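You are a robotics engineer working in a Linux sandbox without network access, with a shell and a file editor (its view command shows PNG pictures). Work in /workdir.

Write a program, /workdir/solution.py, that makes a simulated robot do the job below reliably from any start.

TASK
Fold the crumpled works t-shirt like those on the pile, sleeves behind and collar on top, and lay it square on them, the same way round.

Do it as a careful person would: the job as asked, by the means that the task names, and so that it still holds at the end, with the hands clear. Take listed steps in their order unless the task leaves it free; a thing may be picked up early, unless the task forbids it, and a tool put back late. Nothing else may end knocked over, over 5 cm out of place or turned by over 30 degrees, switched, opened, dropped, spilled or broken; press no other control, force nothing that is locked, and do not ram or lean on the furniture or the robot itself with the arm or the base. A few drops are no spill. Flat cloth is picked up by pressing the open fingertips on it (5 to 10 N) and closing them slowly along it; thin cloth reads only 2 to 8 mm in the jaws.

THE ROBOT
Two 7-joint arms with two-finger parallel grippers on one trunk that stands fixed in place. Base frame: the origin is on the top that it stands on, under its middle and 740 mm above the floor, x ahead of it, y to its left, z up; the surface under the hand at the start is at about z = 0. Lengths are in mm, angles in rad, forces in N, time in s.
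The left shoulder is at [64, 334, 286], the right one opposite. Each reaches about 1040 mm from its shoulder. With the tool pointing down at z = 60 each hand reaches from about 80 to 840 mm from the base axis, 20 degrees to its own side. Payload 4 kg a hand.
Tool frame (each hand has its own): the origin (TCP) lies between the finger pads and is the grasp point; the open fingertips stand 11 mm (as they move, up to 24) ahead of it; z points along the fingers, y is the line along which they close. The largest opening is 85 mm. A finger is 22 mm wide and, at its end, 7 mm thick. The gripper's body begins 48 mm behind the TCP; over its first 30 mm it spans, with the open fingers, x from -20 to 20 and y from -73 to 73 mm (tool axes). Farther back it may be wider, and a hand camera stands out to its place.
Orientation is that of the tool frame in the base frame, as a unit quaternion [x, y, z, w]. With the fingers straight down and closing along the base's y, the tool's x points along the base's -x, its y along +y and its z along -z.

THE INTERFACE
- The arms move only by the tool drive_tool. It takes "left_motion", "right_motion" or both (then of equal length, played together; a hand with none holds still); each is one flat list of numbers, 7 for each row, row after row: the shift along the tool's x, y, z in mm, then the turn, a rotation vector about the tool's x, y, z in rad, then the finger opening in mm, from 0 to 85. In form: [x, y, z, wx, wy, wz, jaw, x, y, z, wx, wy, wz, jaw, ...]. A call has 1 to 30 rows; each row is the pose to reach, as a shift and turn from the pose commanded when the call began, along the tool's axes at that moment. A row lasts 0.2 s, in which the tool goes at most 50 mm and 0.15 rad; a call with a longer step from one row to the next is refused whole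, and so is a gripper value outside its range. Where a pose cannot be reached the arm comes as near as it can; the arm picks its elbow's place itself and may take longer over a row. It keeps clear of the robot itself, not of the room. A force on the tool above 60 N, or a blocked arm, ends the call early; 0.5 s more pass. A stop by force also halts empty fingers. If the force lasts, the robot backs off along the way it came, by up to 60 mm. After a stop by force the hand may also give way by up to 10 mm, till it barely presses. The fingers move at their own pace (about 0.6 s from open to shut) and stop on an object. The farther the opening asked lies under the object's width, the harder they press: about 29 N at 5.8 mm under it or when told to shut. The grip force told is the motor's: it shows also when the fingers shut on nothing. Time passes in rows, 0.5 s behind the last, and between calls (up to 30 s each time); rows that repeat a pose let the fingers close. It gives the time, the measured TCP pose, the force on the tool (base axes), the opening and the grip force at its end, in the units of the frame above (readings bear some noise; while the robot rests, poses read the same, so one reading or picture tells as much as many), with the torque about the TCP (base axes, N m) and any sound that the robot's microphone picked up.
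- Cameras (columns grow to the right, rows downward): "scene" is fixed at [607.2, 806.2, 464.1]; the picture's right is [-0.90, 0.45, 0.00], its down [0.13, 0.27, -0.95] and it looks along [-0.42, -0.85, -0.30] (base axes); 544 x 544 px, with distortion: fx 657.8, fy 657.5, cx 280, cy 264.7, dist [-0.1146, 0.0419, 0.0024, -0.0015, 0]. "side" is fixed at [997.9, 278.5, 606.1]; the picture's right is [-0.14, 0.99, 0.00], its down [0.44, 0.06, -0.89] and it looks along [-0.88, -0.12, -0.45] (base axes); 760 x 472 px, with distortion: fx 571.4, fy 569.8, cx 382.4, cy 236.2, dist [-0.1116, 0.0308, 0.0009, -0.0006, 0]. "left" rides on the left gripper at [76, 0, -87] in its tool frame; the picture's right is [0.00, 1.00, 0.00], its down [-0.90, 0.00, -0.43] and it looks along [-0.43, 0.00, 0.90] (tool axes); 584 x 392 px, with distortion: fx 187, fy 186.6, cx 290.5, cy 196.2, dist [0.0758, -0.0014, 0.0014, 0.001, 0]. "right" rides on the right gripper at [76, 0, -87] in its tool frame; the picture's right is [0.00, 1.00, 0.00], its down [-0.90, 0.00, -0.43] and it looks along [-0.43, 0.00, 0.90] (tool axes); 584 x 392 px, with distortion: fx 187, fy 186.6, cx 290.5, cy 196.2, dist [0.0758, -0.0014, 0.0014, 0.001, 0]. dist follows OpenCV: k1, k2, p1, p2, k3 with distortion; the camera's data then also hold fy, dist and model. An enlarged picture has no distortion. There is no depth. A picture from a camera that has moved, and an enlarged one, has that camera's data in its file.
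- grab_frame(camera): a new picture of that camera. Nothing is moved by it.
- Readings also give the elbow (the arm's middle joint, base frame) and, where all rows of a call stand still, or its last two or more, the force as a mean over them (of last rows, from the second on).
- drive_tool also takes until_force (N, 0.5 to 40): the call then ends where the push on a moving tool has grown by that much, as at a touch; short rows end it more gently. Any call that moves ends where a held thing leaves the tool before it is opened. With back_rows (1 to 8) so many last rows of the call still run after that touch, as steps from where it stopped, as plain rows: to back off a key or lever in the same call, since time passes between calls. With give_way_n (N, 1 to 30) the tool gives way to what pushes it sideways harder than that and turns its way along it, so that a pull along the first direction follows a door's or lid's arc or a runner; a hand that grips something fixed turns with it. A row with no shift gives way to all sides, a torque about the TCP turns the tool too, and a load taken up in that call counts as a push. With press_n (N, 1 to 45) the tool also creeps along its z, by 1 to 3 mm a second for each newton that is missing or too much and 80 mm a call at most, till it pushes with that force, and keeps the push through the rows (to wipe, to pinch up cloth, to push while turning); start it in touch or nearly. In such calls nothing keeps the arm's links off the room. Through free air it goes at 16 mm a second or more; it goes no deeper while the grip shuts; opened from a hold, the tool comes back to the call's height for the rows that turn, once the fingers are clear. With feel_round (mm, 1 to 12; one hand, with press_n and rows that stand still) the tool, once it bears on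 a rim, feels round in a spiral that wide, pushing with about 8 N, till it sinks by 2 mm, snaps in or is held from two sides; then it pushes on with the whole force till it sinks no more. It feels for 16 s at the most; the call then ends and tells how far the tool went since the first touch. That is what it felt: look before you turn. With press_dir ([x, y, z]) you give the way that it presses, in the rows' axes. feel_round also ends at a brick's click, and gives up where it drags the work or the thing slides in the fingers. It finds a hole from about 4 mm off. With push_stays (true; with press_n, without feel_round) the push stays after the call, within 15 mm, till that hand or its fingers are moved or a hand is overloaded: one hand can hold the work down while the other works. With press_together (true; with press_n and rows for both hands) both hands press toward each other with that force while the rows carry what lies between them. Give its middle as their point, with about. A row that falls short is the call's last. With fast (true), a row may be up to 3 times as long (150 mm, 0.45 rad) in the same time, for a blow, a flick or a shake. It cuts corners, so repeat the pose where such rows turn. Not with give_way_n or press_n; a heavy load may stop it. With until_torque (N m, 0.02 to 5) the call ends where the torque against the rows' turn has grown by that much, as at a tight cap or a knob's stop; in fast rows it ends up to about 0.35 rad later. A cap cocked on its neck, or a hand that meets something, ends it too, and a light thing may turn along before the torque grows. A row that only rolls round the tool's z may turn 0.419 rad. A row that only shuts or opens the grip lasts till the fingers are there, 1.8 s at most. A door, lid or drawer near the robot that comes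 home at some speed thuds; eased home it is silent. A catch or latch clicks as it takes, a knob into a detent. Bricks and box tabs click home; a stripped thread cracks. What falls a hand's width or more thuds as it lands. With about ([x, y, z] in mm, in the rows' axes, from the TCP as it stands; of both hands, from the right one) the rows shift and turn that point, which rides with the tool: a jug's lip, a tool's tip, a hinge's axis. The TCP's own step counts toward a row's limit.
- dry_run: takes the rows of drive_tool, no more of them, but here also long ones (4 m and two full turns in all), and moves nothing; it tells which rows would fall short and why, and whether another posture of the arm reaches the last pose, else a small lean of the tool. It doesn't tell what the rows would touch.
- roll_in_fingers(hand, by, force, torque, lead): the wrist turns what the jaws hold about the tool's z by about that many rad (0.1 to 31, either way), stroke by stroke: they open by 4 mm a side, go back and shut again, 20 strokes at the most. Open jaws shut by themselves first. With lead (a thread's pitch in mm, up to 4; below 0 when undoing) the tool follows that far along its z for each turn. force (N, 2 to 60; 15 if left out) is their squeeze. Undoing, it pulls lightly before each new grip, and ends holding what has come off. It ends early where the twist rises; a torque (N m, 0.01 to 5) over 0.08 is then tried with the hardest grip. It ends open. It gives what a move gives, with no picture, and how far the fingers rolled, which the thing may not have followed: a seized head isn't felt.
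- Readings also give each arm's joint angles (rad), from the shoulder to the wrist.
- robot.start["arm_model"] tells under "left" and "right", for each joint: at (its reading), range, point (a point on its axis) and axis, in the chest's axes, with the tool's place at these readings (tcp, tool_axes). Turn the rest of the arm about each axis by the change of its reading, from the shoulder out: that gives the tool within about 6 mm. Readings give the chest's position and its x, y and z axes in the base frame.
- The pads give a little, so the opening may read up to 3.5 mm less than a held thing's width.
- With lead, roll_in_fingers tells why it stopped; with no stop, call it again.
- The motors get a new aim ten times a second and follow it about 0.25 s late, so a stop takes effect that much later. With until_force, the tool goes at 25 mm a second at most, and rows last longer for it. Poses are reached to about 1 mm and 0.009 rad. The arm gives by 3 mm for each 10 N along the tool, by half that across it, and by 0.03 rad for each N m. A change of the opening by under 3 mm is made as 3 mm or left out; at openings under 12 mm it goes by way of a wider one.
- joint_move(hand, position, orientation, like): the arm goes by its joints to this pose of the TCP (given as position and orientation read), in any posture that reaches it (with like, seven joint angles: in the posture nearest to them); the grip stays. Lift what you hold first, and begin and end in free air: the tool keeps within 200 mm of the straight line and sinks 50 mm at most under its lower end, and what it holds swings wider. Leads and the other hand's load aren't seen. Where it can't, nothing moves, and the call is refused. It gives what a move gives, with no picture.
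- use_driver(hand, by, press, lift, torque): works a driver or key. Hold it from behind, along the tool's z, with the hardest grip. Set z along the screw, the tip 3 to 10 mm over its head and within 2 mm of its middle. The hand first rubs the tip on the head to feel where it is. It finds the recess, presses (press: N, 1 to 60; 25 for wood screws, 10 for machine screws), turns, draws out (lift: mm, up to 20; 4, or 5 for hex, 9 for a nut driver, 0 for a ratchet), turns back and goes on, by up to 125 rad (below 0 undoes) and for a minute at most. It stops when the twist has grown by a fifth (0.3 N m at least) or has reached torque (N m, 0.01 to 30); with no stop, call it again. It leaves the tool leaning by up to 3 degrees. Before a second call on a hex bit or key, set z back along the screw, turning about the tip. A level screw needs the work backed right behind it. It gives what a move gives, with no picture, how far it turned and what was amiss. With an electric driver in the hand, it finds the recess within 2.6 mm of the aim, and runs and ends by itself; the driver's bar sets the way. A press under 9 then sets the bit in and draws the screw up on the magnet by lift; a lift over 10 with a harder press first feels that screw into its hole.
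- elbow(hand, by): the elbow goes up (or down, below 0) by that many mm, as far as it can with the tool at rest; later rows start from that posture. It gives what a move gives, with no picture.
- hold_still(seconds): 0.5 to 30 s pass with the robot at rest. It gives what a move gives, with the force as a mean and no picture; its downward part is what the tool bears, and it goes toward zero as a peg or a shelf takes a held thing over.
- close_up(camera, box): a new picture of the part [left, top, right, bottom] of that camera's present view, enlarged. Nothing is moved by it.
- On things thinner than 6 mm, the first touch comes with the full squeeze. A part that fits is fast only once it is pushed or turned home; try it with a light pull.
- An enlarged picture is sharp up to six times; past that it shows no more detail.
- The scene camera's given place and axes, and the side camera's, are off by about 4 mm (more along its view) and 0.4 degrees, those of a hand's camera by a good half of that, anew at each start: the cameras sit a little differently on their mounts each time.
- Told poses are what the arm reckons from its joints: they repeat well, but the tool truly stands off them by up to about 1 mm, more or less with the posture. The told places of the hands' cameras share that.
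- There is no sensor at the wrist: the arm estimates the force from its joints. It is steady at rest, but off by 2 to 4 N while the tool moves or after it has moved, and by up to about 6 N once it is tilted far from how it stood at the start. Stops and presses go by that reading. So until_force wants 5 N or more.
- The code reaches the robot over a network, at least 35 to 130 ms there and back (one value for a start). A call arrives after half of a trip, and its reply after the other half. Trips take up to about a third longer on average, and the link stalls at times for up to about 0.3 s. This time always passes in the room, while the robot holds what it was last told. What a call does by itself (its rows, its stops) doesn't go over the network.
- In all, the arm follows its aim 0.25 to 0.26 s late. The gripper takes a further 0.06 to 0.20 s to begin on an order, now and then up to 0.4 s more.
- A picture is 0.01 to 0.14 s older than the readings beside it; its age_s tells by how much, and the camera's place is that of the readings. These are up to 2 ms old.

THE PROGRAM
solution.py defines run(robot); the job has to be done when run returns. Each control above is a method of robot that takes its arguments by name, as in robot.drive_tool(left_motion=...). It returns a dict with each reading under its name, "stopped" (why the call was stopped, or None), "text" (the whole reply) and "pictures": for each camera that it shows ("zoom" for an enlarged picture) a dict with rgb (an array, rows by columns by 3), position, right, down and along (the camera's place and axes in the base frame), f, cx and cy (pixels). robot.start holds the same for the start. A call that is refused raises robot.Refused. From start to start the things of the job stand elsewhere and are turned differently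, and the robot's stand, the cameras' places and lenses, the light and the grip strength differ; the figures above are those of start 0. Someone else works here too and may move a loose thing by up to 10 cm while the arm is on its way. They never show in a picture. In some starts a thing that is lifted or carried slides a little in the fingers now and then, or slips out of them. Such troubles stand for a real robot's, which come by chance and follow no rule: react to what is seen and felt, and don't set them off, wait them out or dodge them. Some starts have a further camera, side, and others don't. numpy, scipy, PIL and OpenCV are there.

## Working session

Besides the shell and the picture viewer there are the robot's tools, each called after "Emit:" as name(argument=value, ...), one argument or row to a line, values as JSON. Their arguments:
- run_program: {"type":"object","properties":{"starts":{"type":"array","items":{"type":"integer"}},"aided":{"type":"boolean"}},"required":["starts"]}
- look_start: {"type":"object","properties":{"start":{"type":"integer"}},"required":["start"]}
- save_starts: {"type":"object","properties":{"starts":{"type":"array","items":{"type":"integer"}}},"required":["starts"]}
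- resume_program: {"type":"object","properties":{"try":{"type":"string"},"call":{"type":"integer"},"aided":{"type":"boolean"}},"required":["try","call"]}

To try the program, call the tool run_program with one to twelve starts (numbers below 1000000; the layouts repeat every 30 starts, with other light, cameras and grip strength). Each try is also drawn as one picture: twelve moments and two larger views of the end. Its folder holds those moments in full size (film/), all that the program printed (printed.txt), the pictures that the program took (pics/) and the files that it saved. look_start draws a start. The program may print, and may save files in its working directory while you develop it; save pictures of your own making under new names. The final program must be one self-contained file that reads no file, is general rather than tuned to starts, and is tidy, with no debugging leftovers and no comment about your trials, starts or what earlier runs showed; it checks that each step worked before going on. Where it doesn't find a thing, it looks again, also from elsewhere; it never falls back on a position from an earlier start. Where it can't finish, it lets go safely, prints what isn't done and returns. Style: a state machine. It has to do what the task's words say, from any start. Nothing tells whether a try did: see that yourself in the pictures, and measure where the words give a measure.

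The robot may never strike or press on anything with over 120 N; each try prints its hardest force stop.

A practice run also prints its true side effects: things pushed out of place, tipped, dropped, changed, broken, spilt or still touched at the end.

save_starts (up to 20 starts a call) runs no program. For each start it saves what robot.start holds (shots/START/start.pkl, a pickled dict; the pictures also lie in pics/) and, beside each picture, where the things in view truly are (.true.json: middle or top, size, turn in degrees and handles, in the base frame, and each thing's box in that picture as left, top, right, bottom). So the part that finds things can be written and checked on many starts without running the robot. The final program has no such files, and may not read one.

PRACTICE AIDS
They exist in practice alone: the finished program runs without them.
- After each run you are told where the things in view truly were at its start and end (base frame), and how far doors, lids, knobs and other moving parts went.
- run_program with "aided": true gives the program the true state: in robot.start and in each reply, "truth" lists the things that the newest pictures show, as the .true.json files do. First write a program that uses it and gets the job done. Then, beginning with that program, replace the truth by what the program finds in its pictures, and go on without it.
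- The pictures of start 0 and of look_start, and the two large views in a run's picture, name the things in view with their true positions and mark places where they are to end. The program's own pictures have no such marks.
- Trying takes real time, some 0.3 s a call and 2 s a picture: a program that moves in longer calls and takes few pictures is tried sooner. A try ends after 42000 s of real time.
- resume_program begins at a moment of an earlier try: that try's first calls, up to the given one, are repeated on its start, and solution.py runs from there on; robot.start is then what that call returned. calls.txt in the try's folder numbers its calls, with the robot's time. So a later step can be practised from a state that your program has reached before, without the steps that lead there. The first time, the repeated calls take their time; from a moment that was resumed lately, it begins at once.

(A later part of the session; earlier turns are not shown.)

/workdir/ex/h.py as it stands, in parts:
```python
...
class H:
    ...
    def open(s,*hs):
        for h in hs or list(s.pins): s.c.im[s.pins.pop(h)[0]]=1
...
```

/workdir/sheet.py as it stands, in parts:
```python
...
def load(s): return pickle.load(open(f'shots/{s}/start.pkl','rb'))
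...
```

```bash
cd /workdir; cat prog/b_vision.py; cat prog/d_debug.py; cat ev2.py
```

```text
class View:
    """A picture, read at points of the room."""

    def __init__(self, picture, body, camera):
        self.picture, self.place = picture, vec(*picture["position"])
        self.rgb = cv2.GaussianBlur(picture["rgb"].astype("f4"), (0, 0), 0.6)
        self.free = np.full(self.rgb.shape[:2], 1e6, "f4")   # how far each pixel sees before it meets the robot
        balls = []
        for i, (start, end, radius) in enumerate(zip(*body.rods())):
            if camera not in HANDS or i // len(Arm.RADII) != HANDS.index(camera) or i % len(Arm.RADII) < 2:
                centres = np.linspace(start, end, int(length(end - start) / 20) + 2)
                balls += [(depth, column, row, radius + 8) for column, row, depth in zip(*self.project(centres))]
        for depth, column, row, radius in sorted(balls, reverse=True):
            if column != -9 and depth > radius:
                cv2.circle(self.free, (int(column), int(row)), int(picture["f"] * radius / depth), float(depth - radius), -1)
        if camera in HANDS:
            rows, columns = np.indices(self.free.shape)
            x, y = np.abs(columns - picture["cx"]) / picture["f"], (rows - picture["cy"]) / picture["f"]
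            self.free[(y > 0.14) & ((x > 0.3) | (y > 0.62) | (body.jaw[camera] < 80))] = 0

    def project(self, points):
        picture = self.picture
        x, y, depth = ((points - self.place) @ vec(*picture[axis]) for axis in ("right", "down", "along"))
        depth = np.maximum(depth, 1e-3)
        x, y = x / depth, y / depth
        r2 = np.minimum(x * x + y * y, 9)
        k1, k2, p1, p2, k3 = picture.get("dist", (0,) * 5)
        radial = 1 + r2 * (k1 + r2 * (k2 + r2 * k3))
        column = picture["f"] * (x * radial + 2 * p1 * x * y + p2 * (r2 + 2 * x * x)) + picture["cx"]
        row = picture.get("fy", picture["f"]) * (y * radial + p1 * (r2 + 2 * y * y) + 2 * p2 * x * y) + picture["cy"]
        return np.where(r2 < 6, column, -9).astype("f4"), np.where(r2 < 6, row, -9).astype("f4"), depth

    def inside(self, points):
        """How far points lie inside the field of view."""
        column, row, depth = self.project(points)
        rows, columns = self.free.shape
        return np.minimum.reduce([column, columns - column, row, rows - row]) * depth / self.picture["f"]

    def read(self, points):
        """The colours at a grid of points, and which of them are in sight."""
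        column, row, depth = self.project(points)
        free = cv2.remap(self.free, column, row, cv2.INTER_NEAREST, borderValue=0)
        return cv2.remap(self.rgb, column, row, cv2.INTER_LINEAR, borderMode=cv2.BORDER_REPLICATE), free > depth


def is_blue(rgb):
    red, green, blue = np.moveaxis(rgb, -1, 0)
    return ((blue - red) / (blue + red + 12) > 0.17) & (blue > 1.08 * green)


class Map:
    """What some views show on a level grid over a site."""

    def __init__(self, views, site, u_range, v_range, pitch=2.0, height=6.0):
        self.site, self.pitch = site, pitch
        self.u, self.v = np.meshgrid(*(np.arange(low, high + 1.0, pitch) for low, high in (u_range, v_range)))
        self.points = site.at(self.u, self.v, height(site.at(self.u, self.v)) if callable(height) else height)
        colours, seen = map(np.array, zip(*(view.read(self.points) for view in views)))
        count = np.maximum(seen.sum(0), 1)
        self.seen = seen.any(0)
        self.rgb = (colours * seen[..., None]).sum(0) / count[..., None]
        self.blue = ndimage.binary_opening((is_blue(colours) & seen).sum(0) > 0.6 * count)
        self.cloth = ndimage.binary_fill_holes(ndimage.binary_closing(self.blue, iterations=2) | self.blue)
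        self.bare = self.seen & ~self.cloth

    def largest(self, mask, least_area=0.0):
        labels, count = ndimage.label(mask)
        areas = np.bincount(labels.ravel())[1:] * self.pitch ** 2
        if count == 0 or areas.max() < least_area:
            return None
        return labels == 1 + np.argmax(areas)

    def creases(self, mask):
        """How much darker than their surroundings the darkest lines within the mask are."""
        brightness = np.log(self.rgb[..., 2] + 8)
        return np.percentile((cv2.GaussianBlur(brightness, (0, 0), 6) - cv2.GaussianBlur(brightness, (0, 0), 1.2))[mask], 99)

    def outmost(self, mask, way):
        """The middle of the mask's end in that direction, and the way from there into the cloth."""
        points = self.points[mask]
        reach = points @ way
        end = points[reach > reach.max() - 5].mean(0)
        return at_height(end, 0), unit(at_height(points[length(points - end) < 55].mean(0) - end - way, 0))


class Pile:
    """The folded shirts: a rectangle with sloping shoulders and a collar."""

    def __init__(self, site, width=280.0, long=362.0, top=38.0):
        self.site, self.width, self.long, self.top = site, width, long, top

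    def outside(self, points):
        """How far points lie outside the pile's rectangle; below 0 inside it."""
        u, v = self.site.of(points)
        u, v = np.abs(u) - self.width / 2, np.abs(v) - self.long / 2
        return np.hypot(np.maximum(u, 0), np.maximum(v, 0)) + np.minimum(np.maximum(u, v), 0)

    def off_sight(self, eye, points):
        """How far the lines of sight through these points pass from the pile."""
        rays = (points - eye) / np.maximum(eye[2] - points[..., 2:], 1)
        return np.minimum(*(self.outside(eye + rays * (eye[2] - z)) for z in (0, self.top)))

    def shifted(self, u, v):
        return Pile(self.site.shifted(u, v), self.width, self.long, self.top)

    def surface(self, points):
        """The height of cloth that is draped over the pile."""
        return 6 + self.top * np.clip(1 - self.outside(points) / 50, 0, 1)

    def outline(self):
        u, v = self.width / 2, self.long / 2
        half = [(u, -v), (u, v - 35), (0.52 * u, v), (0.3 * u, v - 14)]
        return self.site.at(*np.array(half + [(-a, b) for a, b in half[::-1]]).T)

    def rim(self, offset):
        """Evenly spaced points all round the outline, that far outside it."""
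        corners = self.outline()
        return np.vstack([np.linspace(a, b, int(length(b - a) / 10) + 2)[1:-1] + offset * np.cross(unit(b - a), UP)
                          for a, b in zip(corners, np.roll(corners, -1, axis=0))])

    @staticmethod
    def search(views):
        """The place in these views that looks most like the pile, or None."""
        chart = Map(views, Site(LEVEL, 0.0), (-700, 1100), (-1000, 1000), 8.0, 30.0)
        evidence = chart.cloth.astype("f4") - chart.bare
        u, v = np.meshgrid(*[np.arange(-256, 257, 8.0)] * 2)
        best = (0.72, None)
        for angle in np.arange(0, PI, PI / 24):
            outside = Pile(Site(LEVEL, angle)).outside(np.dstack([u, v, 0 * u]))
            inner, ring = (outside < -8) & (outside > -50), (outside > 14) & (outside < 45)
            scores = cv2.filter2D(evidence, -1, (inner / inner.sum() - ring / ring.sum()).astype("f4") / 2, borderType=cv2.BORDER_CONSTANT)
            if scores.max() > best[0]:
                best = (scores.max(), Pile(Site(chart.points.reshape(-1, 3)[scores.argmax()], angle)))
        return best[1]

    def refit(self, view, either_way=False):
        """Fits the outline to a view from above; gives the fitted pile, or None if it does not show."""
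        chart = Map([view], self.site, (-300, 300), (-330, 330), 2.0, self.top - 6)
        evidence = cv2.GaussianBlur(chart.cloth.astype("f4") - chart.bare, (0, 0), 1.5)

        def shaped(values):
            return Pile(self.site.shifted(values[0], values[1], values[2] / 200), *values[3:], self.top)

        def score(values):
            u, v = self.site.of(np.stack([shaped(values).rim(offset) for offset in (-9, -1)]))
            inner, outer = ndimage.map_coordinates(evidence, [(v + 330) / 2, (u + 300) / 2], order=1).mean(1)
            return (inner - outer) / 2

        blob = chart.largest(ndimage.binary_opening(chart.cloth & (self.outside(chart.points) < 60), iterations=8), 50000)
        if blob is None:
            return None
        (u, v), sides, degrees = cv2.minAreaRect(np.c_[chart.u[blob], chart.v[blob]].astype("f4"))
        rough, fits = vec(u, v, 50 * wrap(4 * np.radians(degrees)), self.width, self.long), []
        for half_turns in range(1 + either_way):
            values = rough + (0, 0, 200 * PI * half_turns, 0, 0)
            for size in (6, 6, 3, 3, 1.5, 1.5, 0.7):
                for change in size * np.eye(5):
                    values = max((values, values + change, values - change), key=score)
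            fits.append(values)
        values = max(fits, key=score)
        if score(values) > 0.45:
            return shaped(values)
        return shaped(rough) if not either_way and np.abs(sorted(sides) - rough[3:]).max() < 80 else None


class Logo:
    """The print on the shirts' front, as it shows on the pile."""

    U_RANGE, V_RANGE, SEARCH = vec(-110, 110), vec(-80, 50), vec(-60, 60)

    def __init__(self, view, pile):
        self.pattern = Map([view], pile.site, self.U_RANGE, self.V_RANGE, height=pile.top).rgb[..., 0].astype("f4")

    def find(self, view, site, height):
        """The site of a folded shirt that would have its print where the view shows one, or None."""
        best = (0.5, None)
        for angle in np.arange(-0.24, 0.25, 0.02):
            chart = Map([view], site.shifted(0, 0, angle), self.U_RANGE + self.SEARCH, self.V_RANGE + self.SEARCH, height=height)
            scores = cv2.matchTemplate(chart.rgb[..., 0].astype("f4"), self.pattern, cv2.TM_CCOEFF_NORMED)
            if scores.max() > best[0]:
                v, u = self.SEARCH[0] + chart.pitch * vec(*np.unravel_index(scores.argmax(), scores.shape))
                best = (scores.max(), chart.site.shifted(u, v))
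        return best[1]


class Bench:
    """The bench's front edge and its back panel, which run along the pile's u axis."""

    PANEL_HEIGHT = 470.0

    def __init__(self, view, pile):
        self.site = pile.site
        chart = Map([view], self.site, (-200, 200), (-700, 900), 6.0, 0.0)
        tint = np.log((chart.rgb[..., :1] + 4) / (chart.rgb[..., 1:] + 4))
        bare = chart.seen & ~ndimage.binary_dilation(chart.cloth, iterations=3)
        usual = np.median(tint[bare & (np.abs(chart.v - pile.long / 2) < 150)], axis=0)
        strange = (bare & (length(tint - usual) > 0.1)).sum(1) > 0.6 * bare.sum(1) - ~chart.seen.any(1)
        v = chart.v[:, 0]
        self.front = max(v[strange & (v < -pile.long / 2)], default=v[0]) + 3
        self.back = min(v[strange & (v > pile.long / 2 + 60)], default=v[-1]) - 3

    def inside(self, points):
        v = self.site.of(points)[1]
        return np.minimum(v - self.front, self.back - 30 - v)

    def off_panel(self, points):
        return np.maximum(self.back - 30 - self.site.of(points)[1], points[..., 2] - self.PANEL_HEIGHT)


# ---------------- development wrapper ----------------
def run(robot):
    import sys, time, traceback, functools
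    mock = type(robot).__name__ == 'Mock'
    if not mock:
        sys.stdout = open('log.txt', 'w', buffering=1)
    np.set_printoptions(precision=2, suppress=True, linewidth=200)
    t0 = time.time(); T = {}; count = [0]
    def absorb(d):
        for t in d.get('truth') or []:
            if t['name'] == 'works t-shirt': T['s'] = t
            elif t['name'].startswith('folded') and t['centre'][2] > 20: T['p'] = t
    class Proxy:
        Refused = robot.Refused; start = robot.start
        def __getattr__(self, name):
            def call(**kw):
                try: d = getattr(robot, name)(**kw)
                except robot.Refused as e:
                    print('   REFUSED', name, e); raise
                count[0] += 1; absorb(d)
                if name in ('grab_frame', 'close_up'):
                    s = T.get('s'); print(f"   #{count[0]} pic {kw['camera']}", *((s['own_corners'], s['neck'], s.get('lies_open'), s['top_z'], T.get('p', {}).get('centre'), T.get('p', {}).get('yaw')) if s and d.get('truth') else ()))
                    return d
                opts = {k: v for k, v in kw.items() if k in ('press_n', 'until_force', 'hand', 'by')}; n = len(kw.get('left_motion') or kw.get('right_motion') or []) // 7
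                line = f"   #{count[0]} {name[:5]} {n} {opts or ''} t={d['time']} real={time.time()-t0:.0f}"
                for h in HANDS:
                    if h + '_motion' in kw or kw.get('hand') == h:
                        p = vec(*d[h + '_position']) + 24 * Rotation.from_quat(d[h + '_orientation']).as_matrix()[:, 2]; q = d[h + '_joint angles']
                        line += f" | {h[0]} {p.round().astype(int).tolist()} w{d[h+'_width']} F{np.round(d[h+'_ft_force']).astype(int).tolist()} q{np.round(q,1).tolist()}"
                        if name == 'elbow': line += f" elbow {d[h + '_elbow']} ideal {job.arms[h].stance(job.body.pose(h))[1].round()}"
                print(line)
                if d['stopped']: print('      STOP', d['stopped'])
                for l in d['text'].split('\n'):
                    if l and not l.startswith(('time', 'left', 'right', 'chest', 'truth', 'stopped', 'stops so far')): print('      text:', l[:250])
                if DEV['spy'] and not mock and name == 'drive_tool' and job.body.holding and n > 9 and 'until_force' not in kw:
                    self.grab_frame(camera='side' if 'side' in robot.start['pictures'] else 'scene')
                return d
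            return call
    def show(x):
        if isinstance(x, Pile): return f'Pile({x.site.origin[:2]},{np.degrees(x.site.angle):.1f},{x.width:.0f}x{x.long:.0f},{x.top:.0f})'
        if isinstance(x, Site): return f'Site({x.origin[:2]},{np.degrees(x.angle):.1f})'
        if isinstance(x, (list, tuple)): return '(' + ', '.join(map(show, x)) + ')'
        if isinstance(x, dict): return '{' + ', '.join(f'{k}: {show(v)}' for k, v in x.items()) + '}'
        if isinstance(x, np.ndarray): return str(x) if x.size < 10 else str(x[::3]) if x.ndim == 1 and x.dtype == int and x.min() > 0 else f'<{x.sum():.0f}>'
        if isinstance(x, float): return f'{x:.1f}' if abs(x) > 2 else f'{x:.3f}'
        return getattr(x, '__name__', None) or (str(x) if isinstance(x, (str, int, bool, type(None), np.bool_)) else type(x).__name__)
    def spy(cls, name, state=False):
        f = getattr(cls, name)
        @functools.wraps(f)
        def g(*a, **k):
            if state:
                print(f"== {name} t={job.body.reading['time']} span={show(job.span)} drop={job.drop} at={show(job.lobe_place)} holding={job.body.holding} pile={show(job.pile)}")
                early = name in ('pick_up', 'take_lowest', 'take_sleeve', 'drop_one_hold')
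                if name in DEV['stop'] or (early and job.body.reading['time'] > DEV['cap'] if mock else (early or name == 'spread') and time.time() - t0 > DEV['real']): raise KeyboardInterrupt
                if mock: robot.mark(name)
            if state and mock: print('  HELD', robot.report())
            r = f(*a, **k)
            if name == 'examine' and 's' in T:
                C = np.array(T['s']['own_corners']); tips = [job.body.tip(h) for h in HANDS]; D = np.array([length(C - p) for p in tips]); held = set(D.argmin(1)) if D.min(1).max() < 110 else set()
                drop = tips[0][2] - C[:, 2]; want = job.drop_one_hold
                if held == {2, 3} and drop[:2].min() > 400: want = job.spread
                free = 3 if 2 in held else 2
                if held in ({0, 2}, {1, 3}) and drop[free] > 340: want = job.take_sleeve
                print(f'  ORACLE near {D.round()} drop {drop.round()} vision {r.__name__} truth {want.__name__} span={job.span:.0f} drop={job.drop} at={job.lobe_place}'.replace('\n', ''))
                if DEV['oracle'] and want.__name__ != r.__name__ and want.__name__ != 'drop_one_hold':
                    r = want; job.drop = drop[:2].mean() if want.__name__ == 'spread' else drop[free]
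                    job.lobe_place = (C[free] - (tips[0] + tips[1]) / 2) @ unit(tips[0] - tips[1])
            if name in ('find_seams', 'find_side_fold', 'flaws') and not mock: print('  TRUTH', T)
            if not state: print(f'  {name}{show(a[1:])} -> {show(r)}')
            if name == 'flaws' and not mock and DEV['force'] and not r and not T.get('forced') and time.time() - t0 < 9500 and length(job.station.site.origin - job.home.site.origin) < 1:
                T['forced'] = True; r = ['forced']
            return r
        setattr(cls, name, g)
    for name in STATES: spy(Job, name, True)
    for cls, names in ((Job, SPIED), (Body, 'pinch'), (Pile, 'refit'), (Map, 'outmost creases'), (Logo, 'find')):
        for name in names.split(): spy(cls, name)
    job = Job(Proxy()); absorb(robot.start)
    variant = int(robot.start['pictures']['left']['rgb'].astype(int).sum())
    try:
        prepare(job, variant, robot)
        job.run()
    except KeyboardInterrupt: print('CAPPED')
    except Exception: traceback.print_exc(file=sys.stdout)
    if job.bench: print('bench', job.bench.front, job.bench.back, 'home', show(job.home), 'station', show(job.station), job.hem_at, job.fold_at, job.side_hands)


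STATES = 'survey pick_up place_pile lift_off take_lowest examine drop_one_hold take_sleeve spread fold_across fold_sides inspect recover give_up return_pile finish'.split()
SPIED = 'best_spot hanging_length pinch_tip stretch find_seams find_side_fold flaws push_pile plan'
DEV = dict(cap=190, real=12500, spy=True, stop=(), oracle=False, force=True)


def prepare(job, variant, robot):
    if type(robot).__name__ == 'Mock': robot.prepare(job, globals())
import sys; from ev1 import *
run=sys.argv[1]; ims=[]
for s,j,T,last,pile,head in cases(run,[int(x) for x in sys.argv[2:]],'examine','  ORACLE'):
    e=last['scene']; site=Site((T['l']+T['r'])/2,bearing(T['l']-T['r'])-PI/2); view=rview(e['f'],RB(j,T)); j.pile=pile
    z,v,c,seen,ok=plane(view,pile,site,420,600); im=np.clip(c*1.4,0,255).astype('u1')[...,::-1].copy(); im[~seen]//=3; im[~ok,2]=160
    im=cv2.resize(im,None,fx=2,fy=2); tr=[x['tr'] for x in last.values() if x['tr'] and x['call']>=e['call']]
    for nm,p in zip(['H0','H1','S2','S3'],tr[0]['C'] if tr else []):
        q=(int((site.of(p)[1]+420)/2.5),int((600-p[2])/2.5)); cv2.circle(im,q,2,(0,255,0),-1); cv2.putText(im,f'{nm} {site.of(p)[0]:.0f}',q,0,.35,(0,255,0))
    vv,edge=j.lower_edge(view,site,380,570); cv2.polylines(im,[np.c_[(vv+420)/2.5,(600-edge)/2.5].astype(int)],False,(0,255,255))
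    drops=570-edge; low=drops>drops.max()-45; ends=vv[low][[-1,0]]; r=[drops.max()-np.interp(a+50*k,vv,drops) for a,k in zip(ends,(1,-1))]
    cv2.putText(im,f"{s}.{e['n']} {length(T['l']-T['r']):.0f} d{drops.max():.0f} w{np.ptp(vv[low])} r{r[0]:.0f},{r[1]:.0f}",(3,235),0,.5,(0,0,255),2); ims.append(im)
mont(ims,cols=5,w=380,h=270)
```

View /workdir/v/a.png

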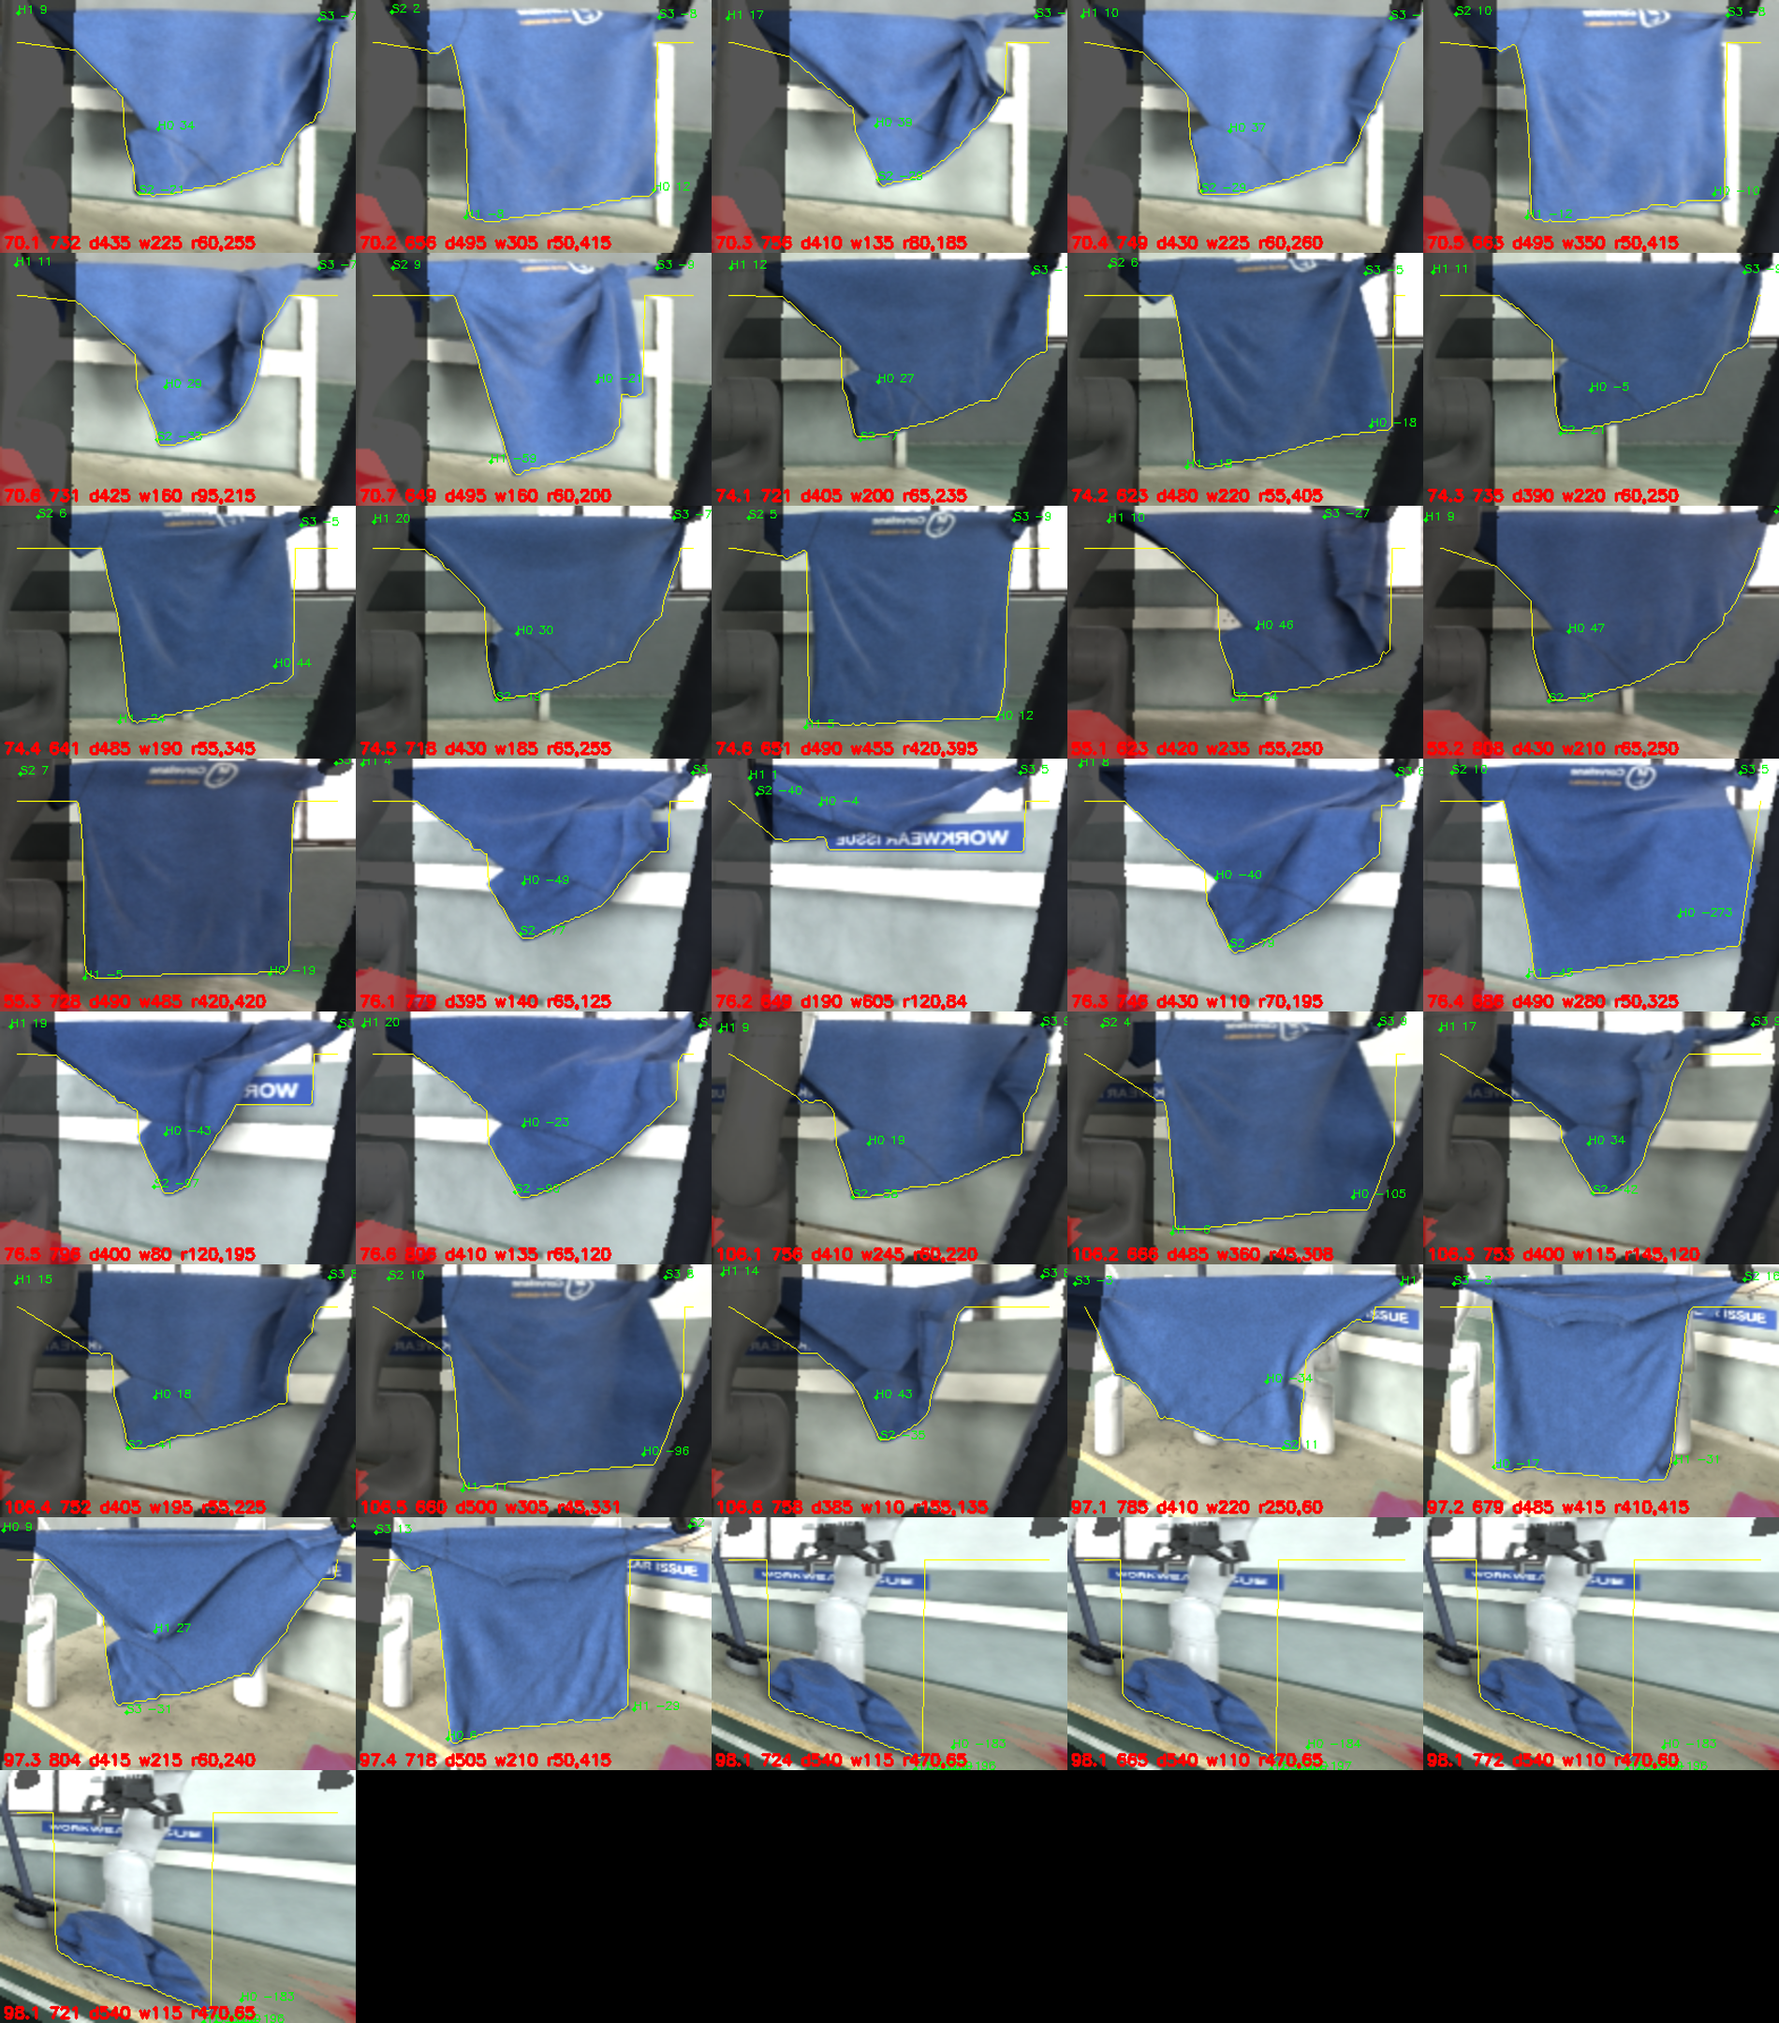

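```bash
cd /workdir; grep -n "^==" runs/017_start70/log.txt | cut -c1-90 | head -8; awk '/== take_lowest/{c++} c==1' runs/017_start70/log.txt | grep -v "pic " | cut -c1-230 | head -42
```

```text
1:== survey t=0.0 span=None drop=None at=None holding=[] pile=None
26:== pick_up t=50.5 span=None drop=None at=None holding=[] pile=Pile([ 125.36 -579.9 ],27
52:== place_pile t=67.2 span=None drop=None at=None holding=['left'] pile=Pile([ 125.36 -5
81:== take_lowest t=109.7 span=None drop=None at=None holding=['left'] pile=Pile([ 371.9  
102:== examine t=133.4 span=None drop=None at=None holding=['left', 'right'] pile=Pile([ 3
112:== take_sleeve t=142.6 span=715.9 drop=435.0 at=-60.0 holding=['left', 'right'] pile=P
127:== examine t=159.9 span=715.9 drop=435.0 at=-60.0 holding=['left', 'right'] pile=Pile(
137:== take_sleeve t=169.4 span=641.4 drop=495.0 at=-115.0 holding=['left', 'right'] pile=
== take_lowest t=109.7 span=None drop=None at=None holding=['left'] pile=Pile([ 371.9  -351.12],273.9,284x364,39)
  best_spot(<lambda>) -> ([550. -20.   0.], [1. 0. 0.])
   #56 drive 13  t=113.9 real=2471 | l [550, -20, 849] w6.9 F[-3, -3, -3] q[0.4, 0.2, -0.4, 0.6, 0.2, 1.1, 1.9] | r [426, -463, 331] w85.2 F[2, -1, 1] q[-0.7, 0.2, -0.4, 1.5, 0.1, 1.5, 0.3]
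   #58 drive 8  t=116.2 real=2555 | r [352, -344, 131] w85.2 F[-3, -2, 2] q[-1.2, 0.6, -0.3, 2.4, -0.9, 0.9, 1.2]
  hanging_length(left) -> 714.4
  best_spot(<lambda>, <15>) -> ([430. 130.   0.], [-0.13  0.99  0.  ])
   #60 drive 8  t=118.5 real=2642 | r [428, -464, 331] w85.2 F[0, -1, 0] q[-0.6, 0.2, -0.4, 1.5, 0.1, 1.5, 0.3]
   #61 drive 6  t=120.2 real=2710 | l [451, -29, 800] w6.9 F[-1, -1, -2] q[0.4, 0.1, -0.5, 0.6, 0.1, 1.3, 1.8]
   #62 drive 14  t=123.8 real=2847 | l [378, 517, 444] w6.3 F[-1, -3, 0] q[-0.4, 0.2, 0.2, 1.2, -0.0, 1.8, 1.9]
   #64 drive 13  t=127.1 real=2985 | r [430, 110, 270] w85.2 F[0, -4, 1] q[0.7, 0.7, -0.4, 0.9, 0.3, 1.6, -1.9]
  outmost(<13120>, [ 0.13 -0.99 -0.  ]) -> ([378.12  73.34   0.  ], [0.03 1.   0.  ])
   #67 drive 7  t=129.3 real=3072 | r [379, 95, 10] w45.3 F[0, -1, 1] q[0.7, 0.9, -0.4, 1.5, 0.4, 0.8, -2.0]
   #68 drive 6 {'press_n': 7} t=131.0 real=3141 | r [380, 95, 0] w45.3 F[0, -3, 3] q[0.7, 0.9, -0.4, 1.5, 0.4, 0.8, -2.0]
   #69 drive 3 {'press_n': 7} t=133.4 real=3253 | r [381, 96, 2] w3.6 F[0, -1, 7] q[0.7, 0.9, -0.4, 1.5, 0.4, 0.8, -2.0]
  pinch({right: [378.71  93.33   0.    -0.77   0.     0.     0.  ]}, 45) -> True
  pinch_tip(right, [430. 130.   0.], [ 0.13 -0.99 -0.  ]) -> None
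== examine t=133.4 span=None drop=None at=None holding=['left', 'right'] pile=Pile([ 371.9  -351.12],273.9,284x364,39)
  best_spot(margins, <-0>) -> ([440. 120.   0.], [ 0.98 -0.2   0.  ])
  best_spot(margins, <-0>) -> ([ 220. -310.    0.], [ 1. -0.  0.])
   #70 drive 21  t=139.0 real=3564 | l [500, 420, 569] w6.0 F[-1, -4, -1] q[-0.0, 0.2, 0.3, 0.8, -0.1, 1.9, -0.3] | r [380, -176, 568] w3.6 F[-1, -2, 0] q[0.1, -0.0, -0.3, 1.0, 0.0, 1.8, -1.4]
   #72 drive 6 {'until_force': 6} t=142.6 real=3758 | l [513, 481, 569] w6.3 F[-1, -9, -1] q[-0.2, 0.2, 0.3, 0.7, -0.2, 1.8, -0.2] | r [367, -236, 568] w3.6 F[0, 2, 0] q[0.0, -0.1, -0.2, 1.1, -0.1, 1.8, -1.2]
      STOP stopped in row 5 (right hand): the force on the tool changed by as much as was asked; the commanded pose now lies on the row's line, as far along as the tool got
  stretch(810.0) -> 730.9
  ORACLE near [[494. 741. 624.  31.] [425.  13. 509. 705.]] drop [276.   1. 428.  14.] vision take_sleeve truth take_sleeve span=716 drop=435.0 at=-60.0
== take_sleeve t=142.6 span=715.9 drop=435.0 at=-60.0 holding=['left', 'right'] pile=Pile([ 371.9  -351.12],273.9,284x364,39)
  best_spot(margins, [-0.2 -0.1  0.   0.1  0.2]) -> ([360. 120.   0.], [1. 0. 0.])
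   #74 drive 5  t=144.3 real=3862 | l [414, 538, 465] w6.3 F[1, -5, -2] q[-0.3, 0.2, 0.4, 1.0, -0.1, 1.8, -0.2] | r [415, -178, 465] w3.6 F[1, 1, 0] q[0.2, 0.2, -0.3, 1.1, 0.1, 1.8, -1.2]
   #75 drive 18  t=148.7 real=4097 | l [201, 439, 284] w6.0 F[0, -2, -1] q[-0.3, -0.3, 0.2, 2.1, 0.1, 1.4, -0.3] | r [184, -133, 71] w3.6 F[-1, -2, 1] q[0.6, 0.3, -0.6, 2.4, 0.4, 0.5, -2.1]
   #77 drive 1  t=150.0 real=4153 | r [184, -133, 71] w50.4 F[-2, -2, 2] q[0.6, 0.3, -0.6, 2.4, 0.4, 0.5, -2.1]
   #78 drive 3  t=151.1 real=4201 | r [184, -132, 190] w50.4 F[-1, -3, 0] q[0.3, 0.0, -0.7, 2.2, 0.0, 1.0, -1.7]
   #79 drive 8  t=153.3 real=4308 | r [404, 111, 267] w85.2 F[-2, -2, 0] q[0.6, 0.7, -0.6, 1.0, 0.4, 1.6, -1.6]
  outmost(<13512>, [ 0.91 -0.41  0.  ]) -> ([327.76  77.16   0.  ], [-0.77  0.64  0.  ])
   #81 drive 7  t=155.3 real=4406 | r [314, 92, 10] w45.3 F[-1, -2, 0] q[0.7, 0.8, -0.5, 1.7, 0.5, 0.7, -2.1]
   #82 drive 6 {'press_n': 7} t=157.1 real=4499 | r [314, 93, 0] w45.9 F[0, -2, 6] q[0.8, 0.8, -0.4, 1.7, 0.5, 0.7, -2.1]
   #83 drive 3 {'press_n': 7} t=159.9 real=4649 | r [314, 93, 3] w3.6 F[0, -2, 7] q[0.8, 0.8, -0.4, 1.7, 0.5, 0.7, -2.1]
  pinch({right: [312.37  89.94   0.    -0.67   0.     0.     0.  ]}, 45) -> True
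  pinch_tip(right, [385. 120.   0.], [ 0.91 -0.41  0.  ]) -> None
== examine t=159.9 span=715.9 drop=435.0 at=-60.0 holding=['left', 'right'] pile=Pile([ 371.9  -351.12],273.9,284x364,39)
  best_spot(margins, <-0>) -> ([440. 120.   0.], [ 0.98 -0.2   0.  ])
  best_spot(margins, <-0>) -> ([ 220. -310.    0.], [ 1. -0.  0.])
   #84 drive 15  t=164.4 real=4885 | l [486, 346, 570] w5.1 F[0, -3, 1] q[-0.1, 0.1, -0.0, 0.8, 0.0, 1.8, -0.5] | r [393, -104, 566] w3.6 F[-1, -2, 1] q[0.2, 0.1, -0.4, 0.9, 0.1, 1.8, -1.6]
   #86 drive 9 {'until_force': 6} t=169.4 real=5135 | l [507, 441, 571] w5.7 F[-1, -7, -2] q[-0.3, 0.2, 0.0, 0.7, -0.1, 1.9, -0.3] | r [371, -201, 566] w3.6 F[0, 2, 1] q[0.0, -0.1, -0.2, 1.1, -0.1, 1.8, -1.3]
```

```bash
cd /workdir; awk '/== return_pile/{c++} c>=1' runs/017_start74/log.txt | cut -c1-250 | head -50
```

```text
== return_pile t=404.8 span=635.8 drop=480.0 at=-60.0 holding=[] pile=Pile([ 425.35 -414.84],273.7,279x358,39)
   #197 drive 26  t=411.7 real=14466 | l [427, 463, 330] w85.3 F[1, -1, 0] q[0.1, 0.2, 0.5, 1.5, -0.1, 1.5, 0.5] | r [421, -246, 260] w85.3 F[2, -2, -2] q[0.1, 0.4, -0.6, 1.6, 0.5, 1.5, 0.8]
   #198 elbow 0 {'hand': 'right', 'by': 21.582307990588788} t=413.6 real=14470 | r [420, -247, 261] w85.3 F[1, -1, -2] q[0.5, 0.3, -0.1, 1.7, 0.4, 1.4, 0.9] elbow [175.1, -274.1, 686.7] ideal [ 170. -263.  687.]
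   #199 drive 6  t=416.3 real=14475 | r [422, -243, -4] w85.3 F[1, 0, -1] q[0.6, 0.8, 0.0, 2.0, 0.5, 0.7, 0.6]
   #200 drive 11  t=420.0 real=14570 | r [406, -472, -5] w85.3 F[2, 0, -2] q[0.2, 0.7, 0.3, 2.2, 0.8, 0.3, 0.8]
   #201 drive 7  t=422.8 real=14578 | r [406, -439, 262] w85.3 F[1, 0, -2] q[0.0, 0.1, -0.0, 1.9, 0.4, 1.2, 1.4]
   #202 drive 23  t=428.0 real=14591 | r [408, -594, 421] w85.3 F[2, 0, -2] q[-0.3, 0.3, 0.6, 1.1, -0.2, 1.8, -0.7]
   #203 pic right [[509.0, -557.0, 50.0], [509.0, -624.0, 41.0], [395.0, -578.0, 48.0], [472.0, -660.0, 51.0]] [572.0, -627.0, 41.0] 0.28 98.0 [412.0, -615.0, 29.0] -87.0
  refit(View, False) -> Pile([ 409.28 -606.68],272.8,288x370,39)
   #204 drive 15  t=432.8 real=14611 | l [426, 464, 330] w85.3 F[2, -1, 0] q[0.1, 0.2, 0.5, 1.5, -0.1, 1.5, 0.5] | r [632, -600, 257] w85.3 F[2, 0, -2] q[-0.2, 0.8, 0.8, 0.9, -0.6, 1.5, -2.4]
   #205 joint 0 {'hand': 'right'} t=436.5 real=14620 | r [632, -600, 257] w85.3 F[1, -2, -2] q[-0.5, 0.7, -0.0, 0.8, -0.0, 1.4, -2.7]
   #206 drive 6  t=437.8 real=14624 | r [646, -605, 223] w85.3 F[-1, -2, 0] q[-0.5, 0.7, -0.0, 1.1, -0.1, 1.1, -2.6]
      STOP stopped in row 4 (right hand): the force on the tool passed its limit at 94 N (the readings are from after the stop); the commanded pose is now the measured one
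   #207 drive 5  t=438.9 real=14627 | r [650, -607, 222] w85.3 F[-3, -2, 1] q[-0.5, 0.6, -0.0, 1.2, -0.1, 1.0, -2.6]
      STOP stopped in row 3 (right hand): the force on the tool passed its limit at 75 N (the readings are from after the stop); the commanded pose is now the measured one
   #208 drive 5  t=440.1 real=14631 | r [653, -608, 222] w85.3 F[-4, -1, 2] q[-0.5, 0.6, -0.0, 1.2, -0.2, 1.0, -2.5]
      STOP stopped in row 3 (right hand): the force on the tool passed its limit at 74 N (the readings are from after the stop); the commanded pose is now the measured one
Set back: the hands did not get there (stopped in row 3 (right hand): the force on the tool passed its limit at 74 N (the readings are from after the stop); the commanded pose is now the measured one)
== finish t=440.1 span=635.8 drop=480.0 at=-60.0 holding=[] pile=Pile([ 409.28 -606.68],272.8,288x370,39)
   #209 drive 3  t=441.4 real=14635 | l [426, 464, 330] w85.3 F[1, -1, 0] q[0.1, 0.2, 0.5, 1.5, -0.1, 1.5, 0.5] | r [649, -610, 321] w84.8 F[-10, -3, -10] q[-0.5, 0.6, 0.0, 0.9, -0.1, 1.3, -2.6]
Not done: the folded shirt is creased
bench -223.0 521.0 home Pile([ 179.07 -624.55],271.3,278x359,39) station Pile([ 424.4  -418.85],271.3,278x359,39) (0, -260) (-140, -240) ('left', 'right')
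```

```bash
cd /workdir; ls runs/017_start74/pics | grep png | tail -8; cat mont.py | head -30; ls runs/017_start74/film | head -20
```

```text
206_side.png
209_side.png
213_right.png
220_side.png
223_side.png
226_side.png
230_right.png
238_right.png
import sys,cv2,glob,numpy as np
def mont(files,out='v/a.png',cols=4,w=450,h=330):
    ims=[]
    for f in files:
        im=cv2.imread(f) if isinstance(f,str) else f; k=min(w/im.shape[1],h/im.shape[0]); im=cv2.resize(im,None,fx=k,fy=k,interpolation=cv2.INTER_AREA if k<1 else cv2.INTER_CUBIC)[:h,:w]
        c=np.zeros((h,w,3),'u1'); c[:im.shape[0],:im.shape[1]]=im
        if isinstance(f,str): cv2.putText(c,f.replace('runs/','').replace('pics/','').replace('.png','').replace('start',''),(3,14),0,.45,(0,0,255))
        ims.append(c)
    while len(ims)%cols: ims.append(ims[0]*0)
    cv2.imwrite(out,np.vstack([np.hstack(ims[i:i+cols]) for i in range(0,len(ims),cols)]))
if __name__=='__main__': mont(sys.argv[2:],cols=int(sys.argv[1]),w=1800//int(sys.argv[1]),h=1260//int(sys.argv[1]))
00_0s.png
01_27s.png
02_52s.png
03_79s.png
04_101s.png
05_131s.png
06_165s.png
07_207s.png
08_248s.png
09_290s.png
10_354s.png
11_441s.png
```

```bash
cd /workdir; python3 mont.py 2 runs/017_start74/pics/238_right.png runs/017_start74/pics/230_right.png runs/017_start74/film/11_441s.png runs/017_start74/pics/226_side.png; ls shots/74/pics; python3 - <<'E'
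import json,glob
seen={}
for s in (10,14,25,28,74,70,55,58,16,76,0,1,7):
  seen={}
  for f in glob.glob(f'shots/{s}/pics/*.true.json'):
    for t in json.load(open(f)) if isinstance(json.load(open(f)),list) else json.load(open(f)).get('things',[]):
        seen[t['name']]=(t.get('centre') or t.get('top'),t.get('size'))
  print(s,{k:v for k,v in seen.items() if 'shirt' not in k})
E
```

```text
000_left.json
000_left.png
000_left.true.json
000_right.json
000_right.png
000_right.true.json
000_scene.json
000_scene.png
000_scene.true.json
000_side.json
000_side.png
000_side.true.json
10 {}
14 {}
25 {}
28 {}
74 {}
70 {}
55 {}
58 {}
16 {}
76 {}
0 {}
1 {}
7 {}
```

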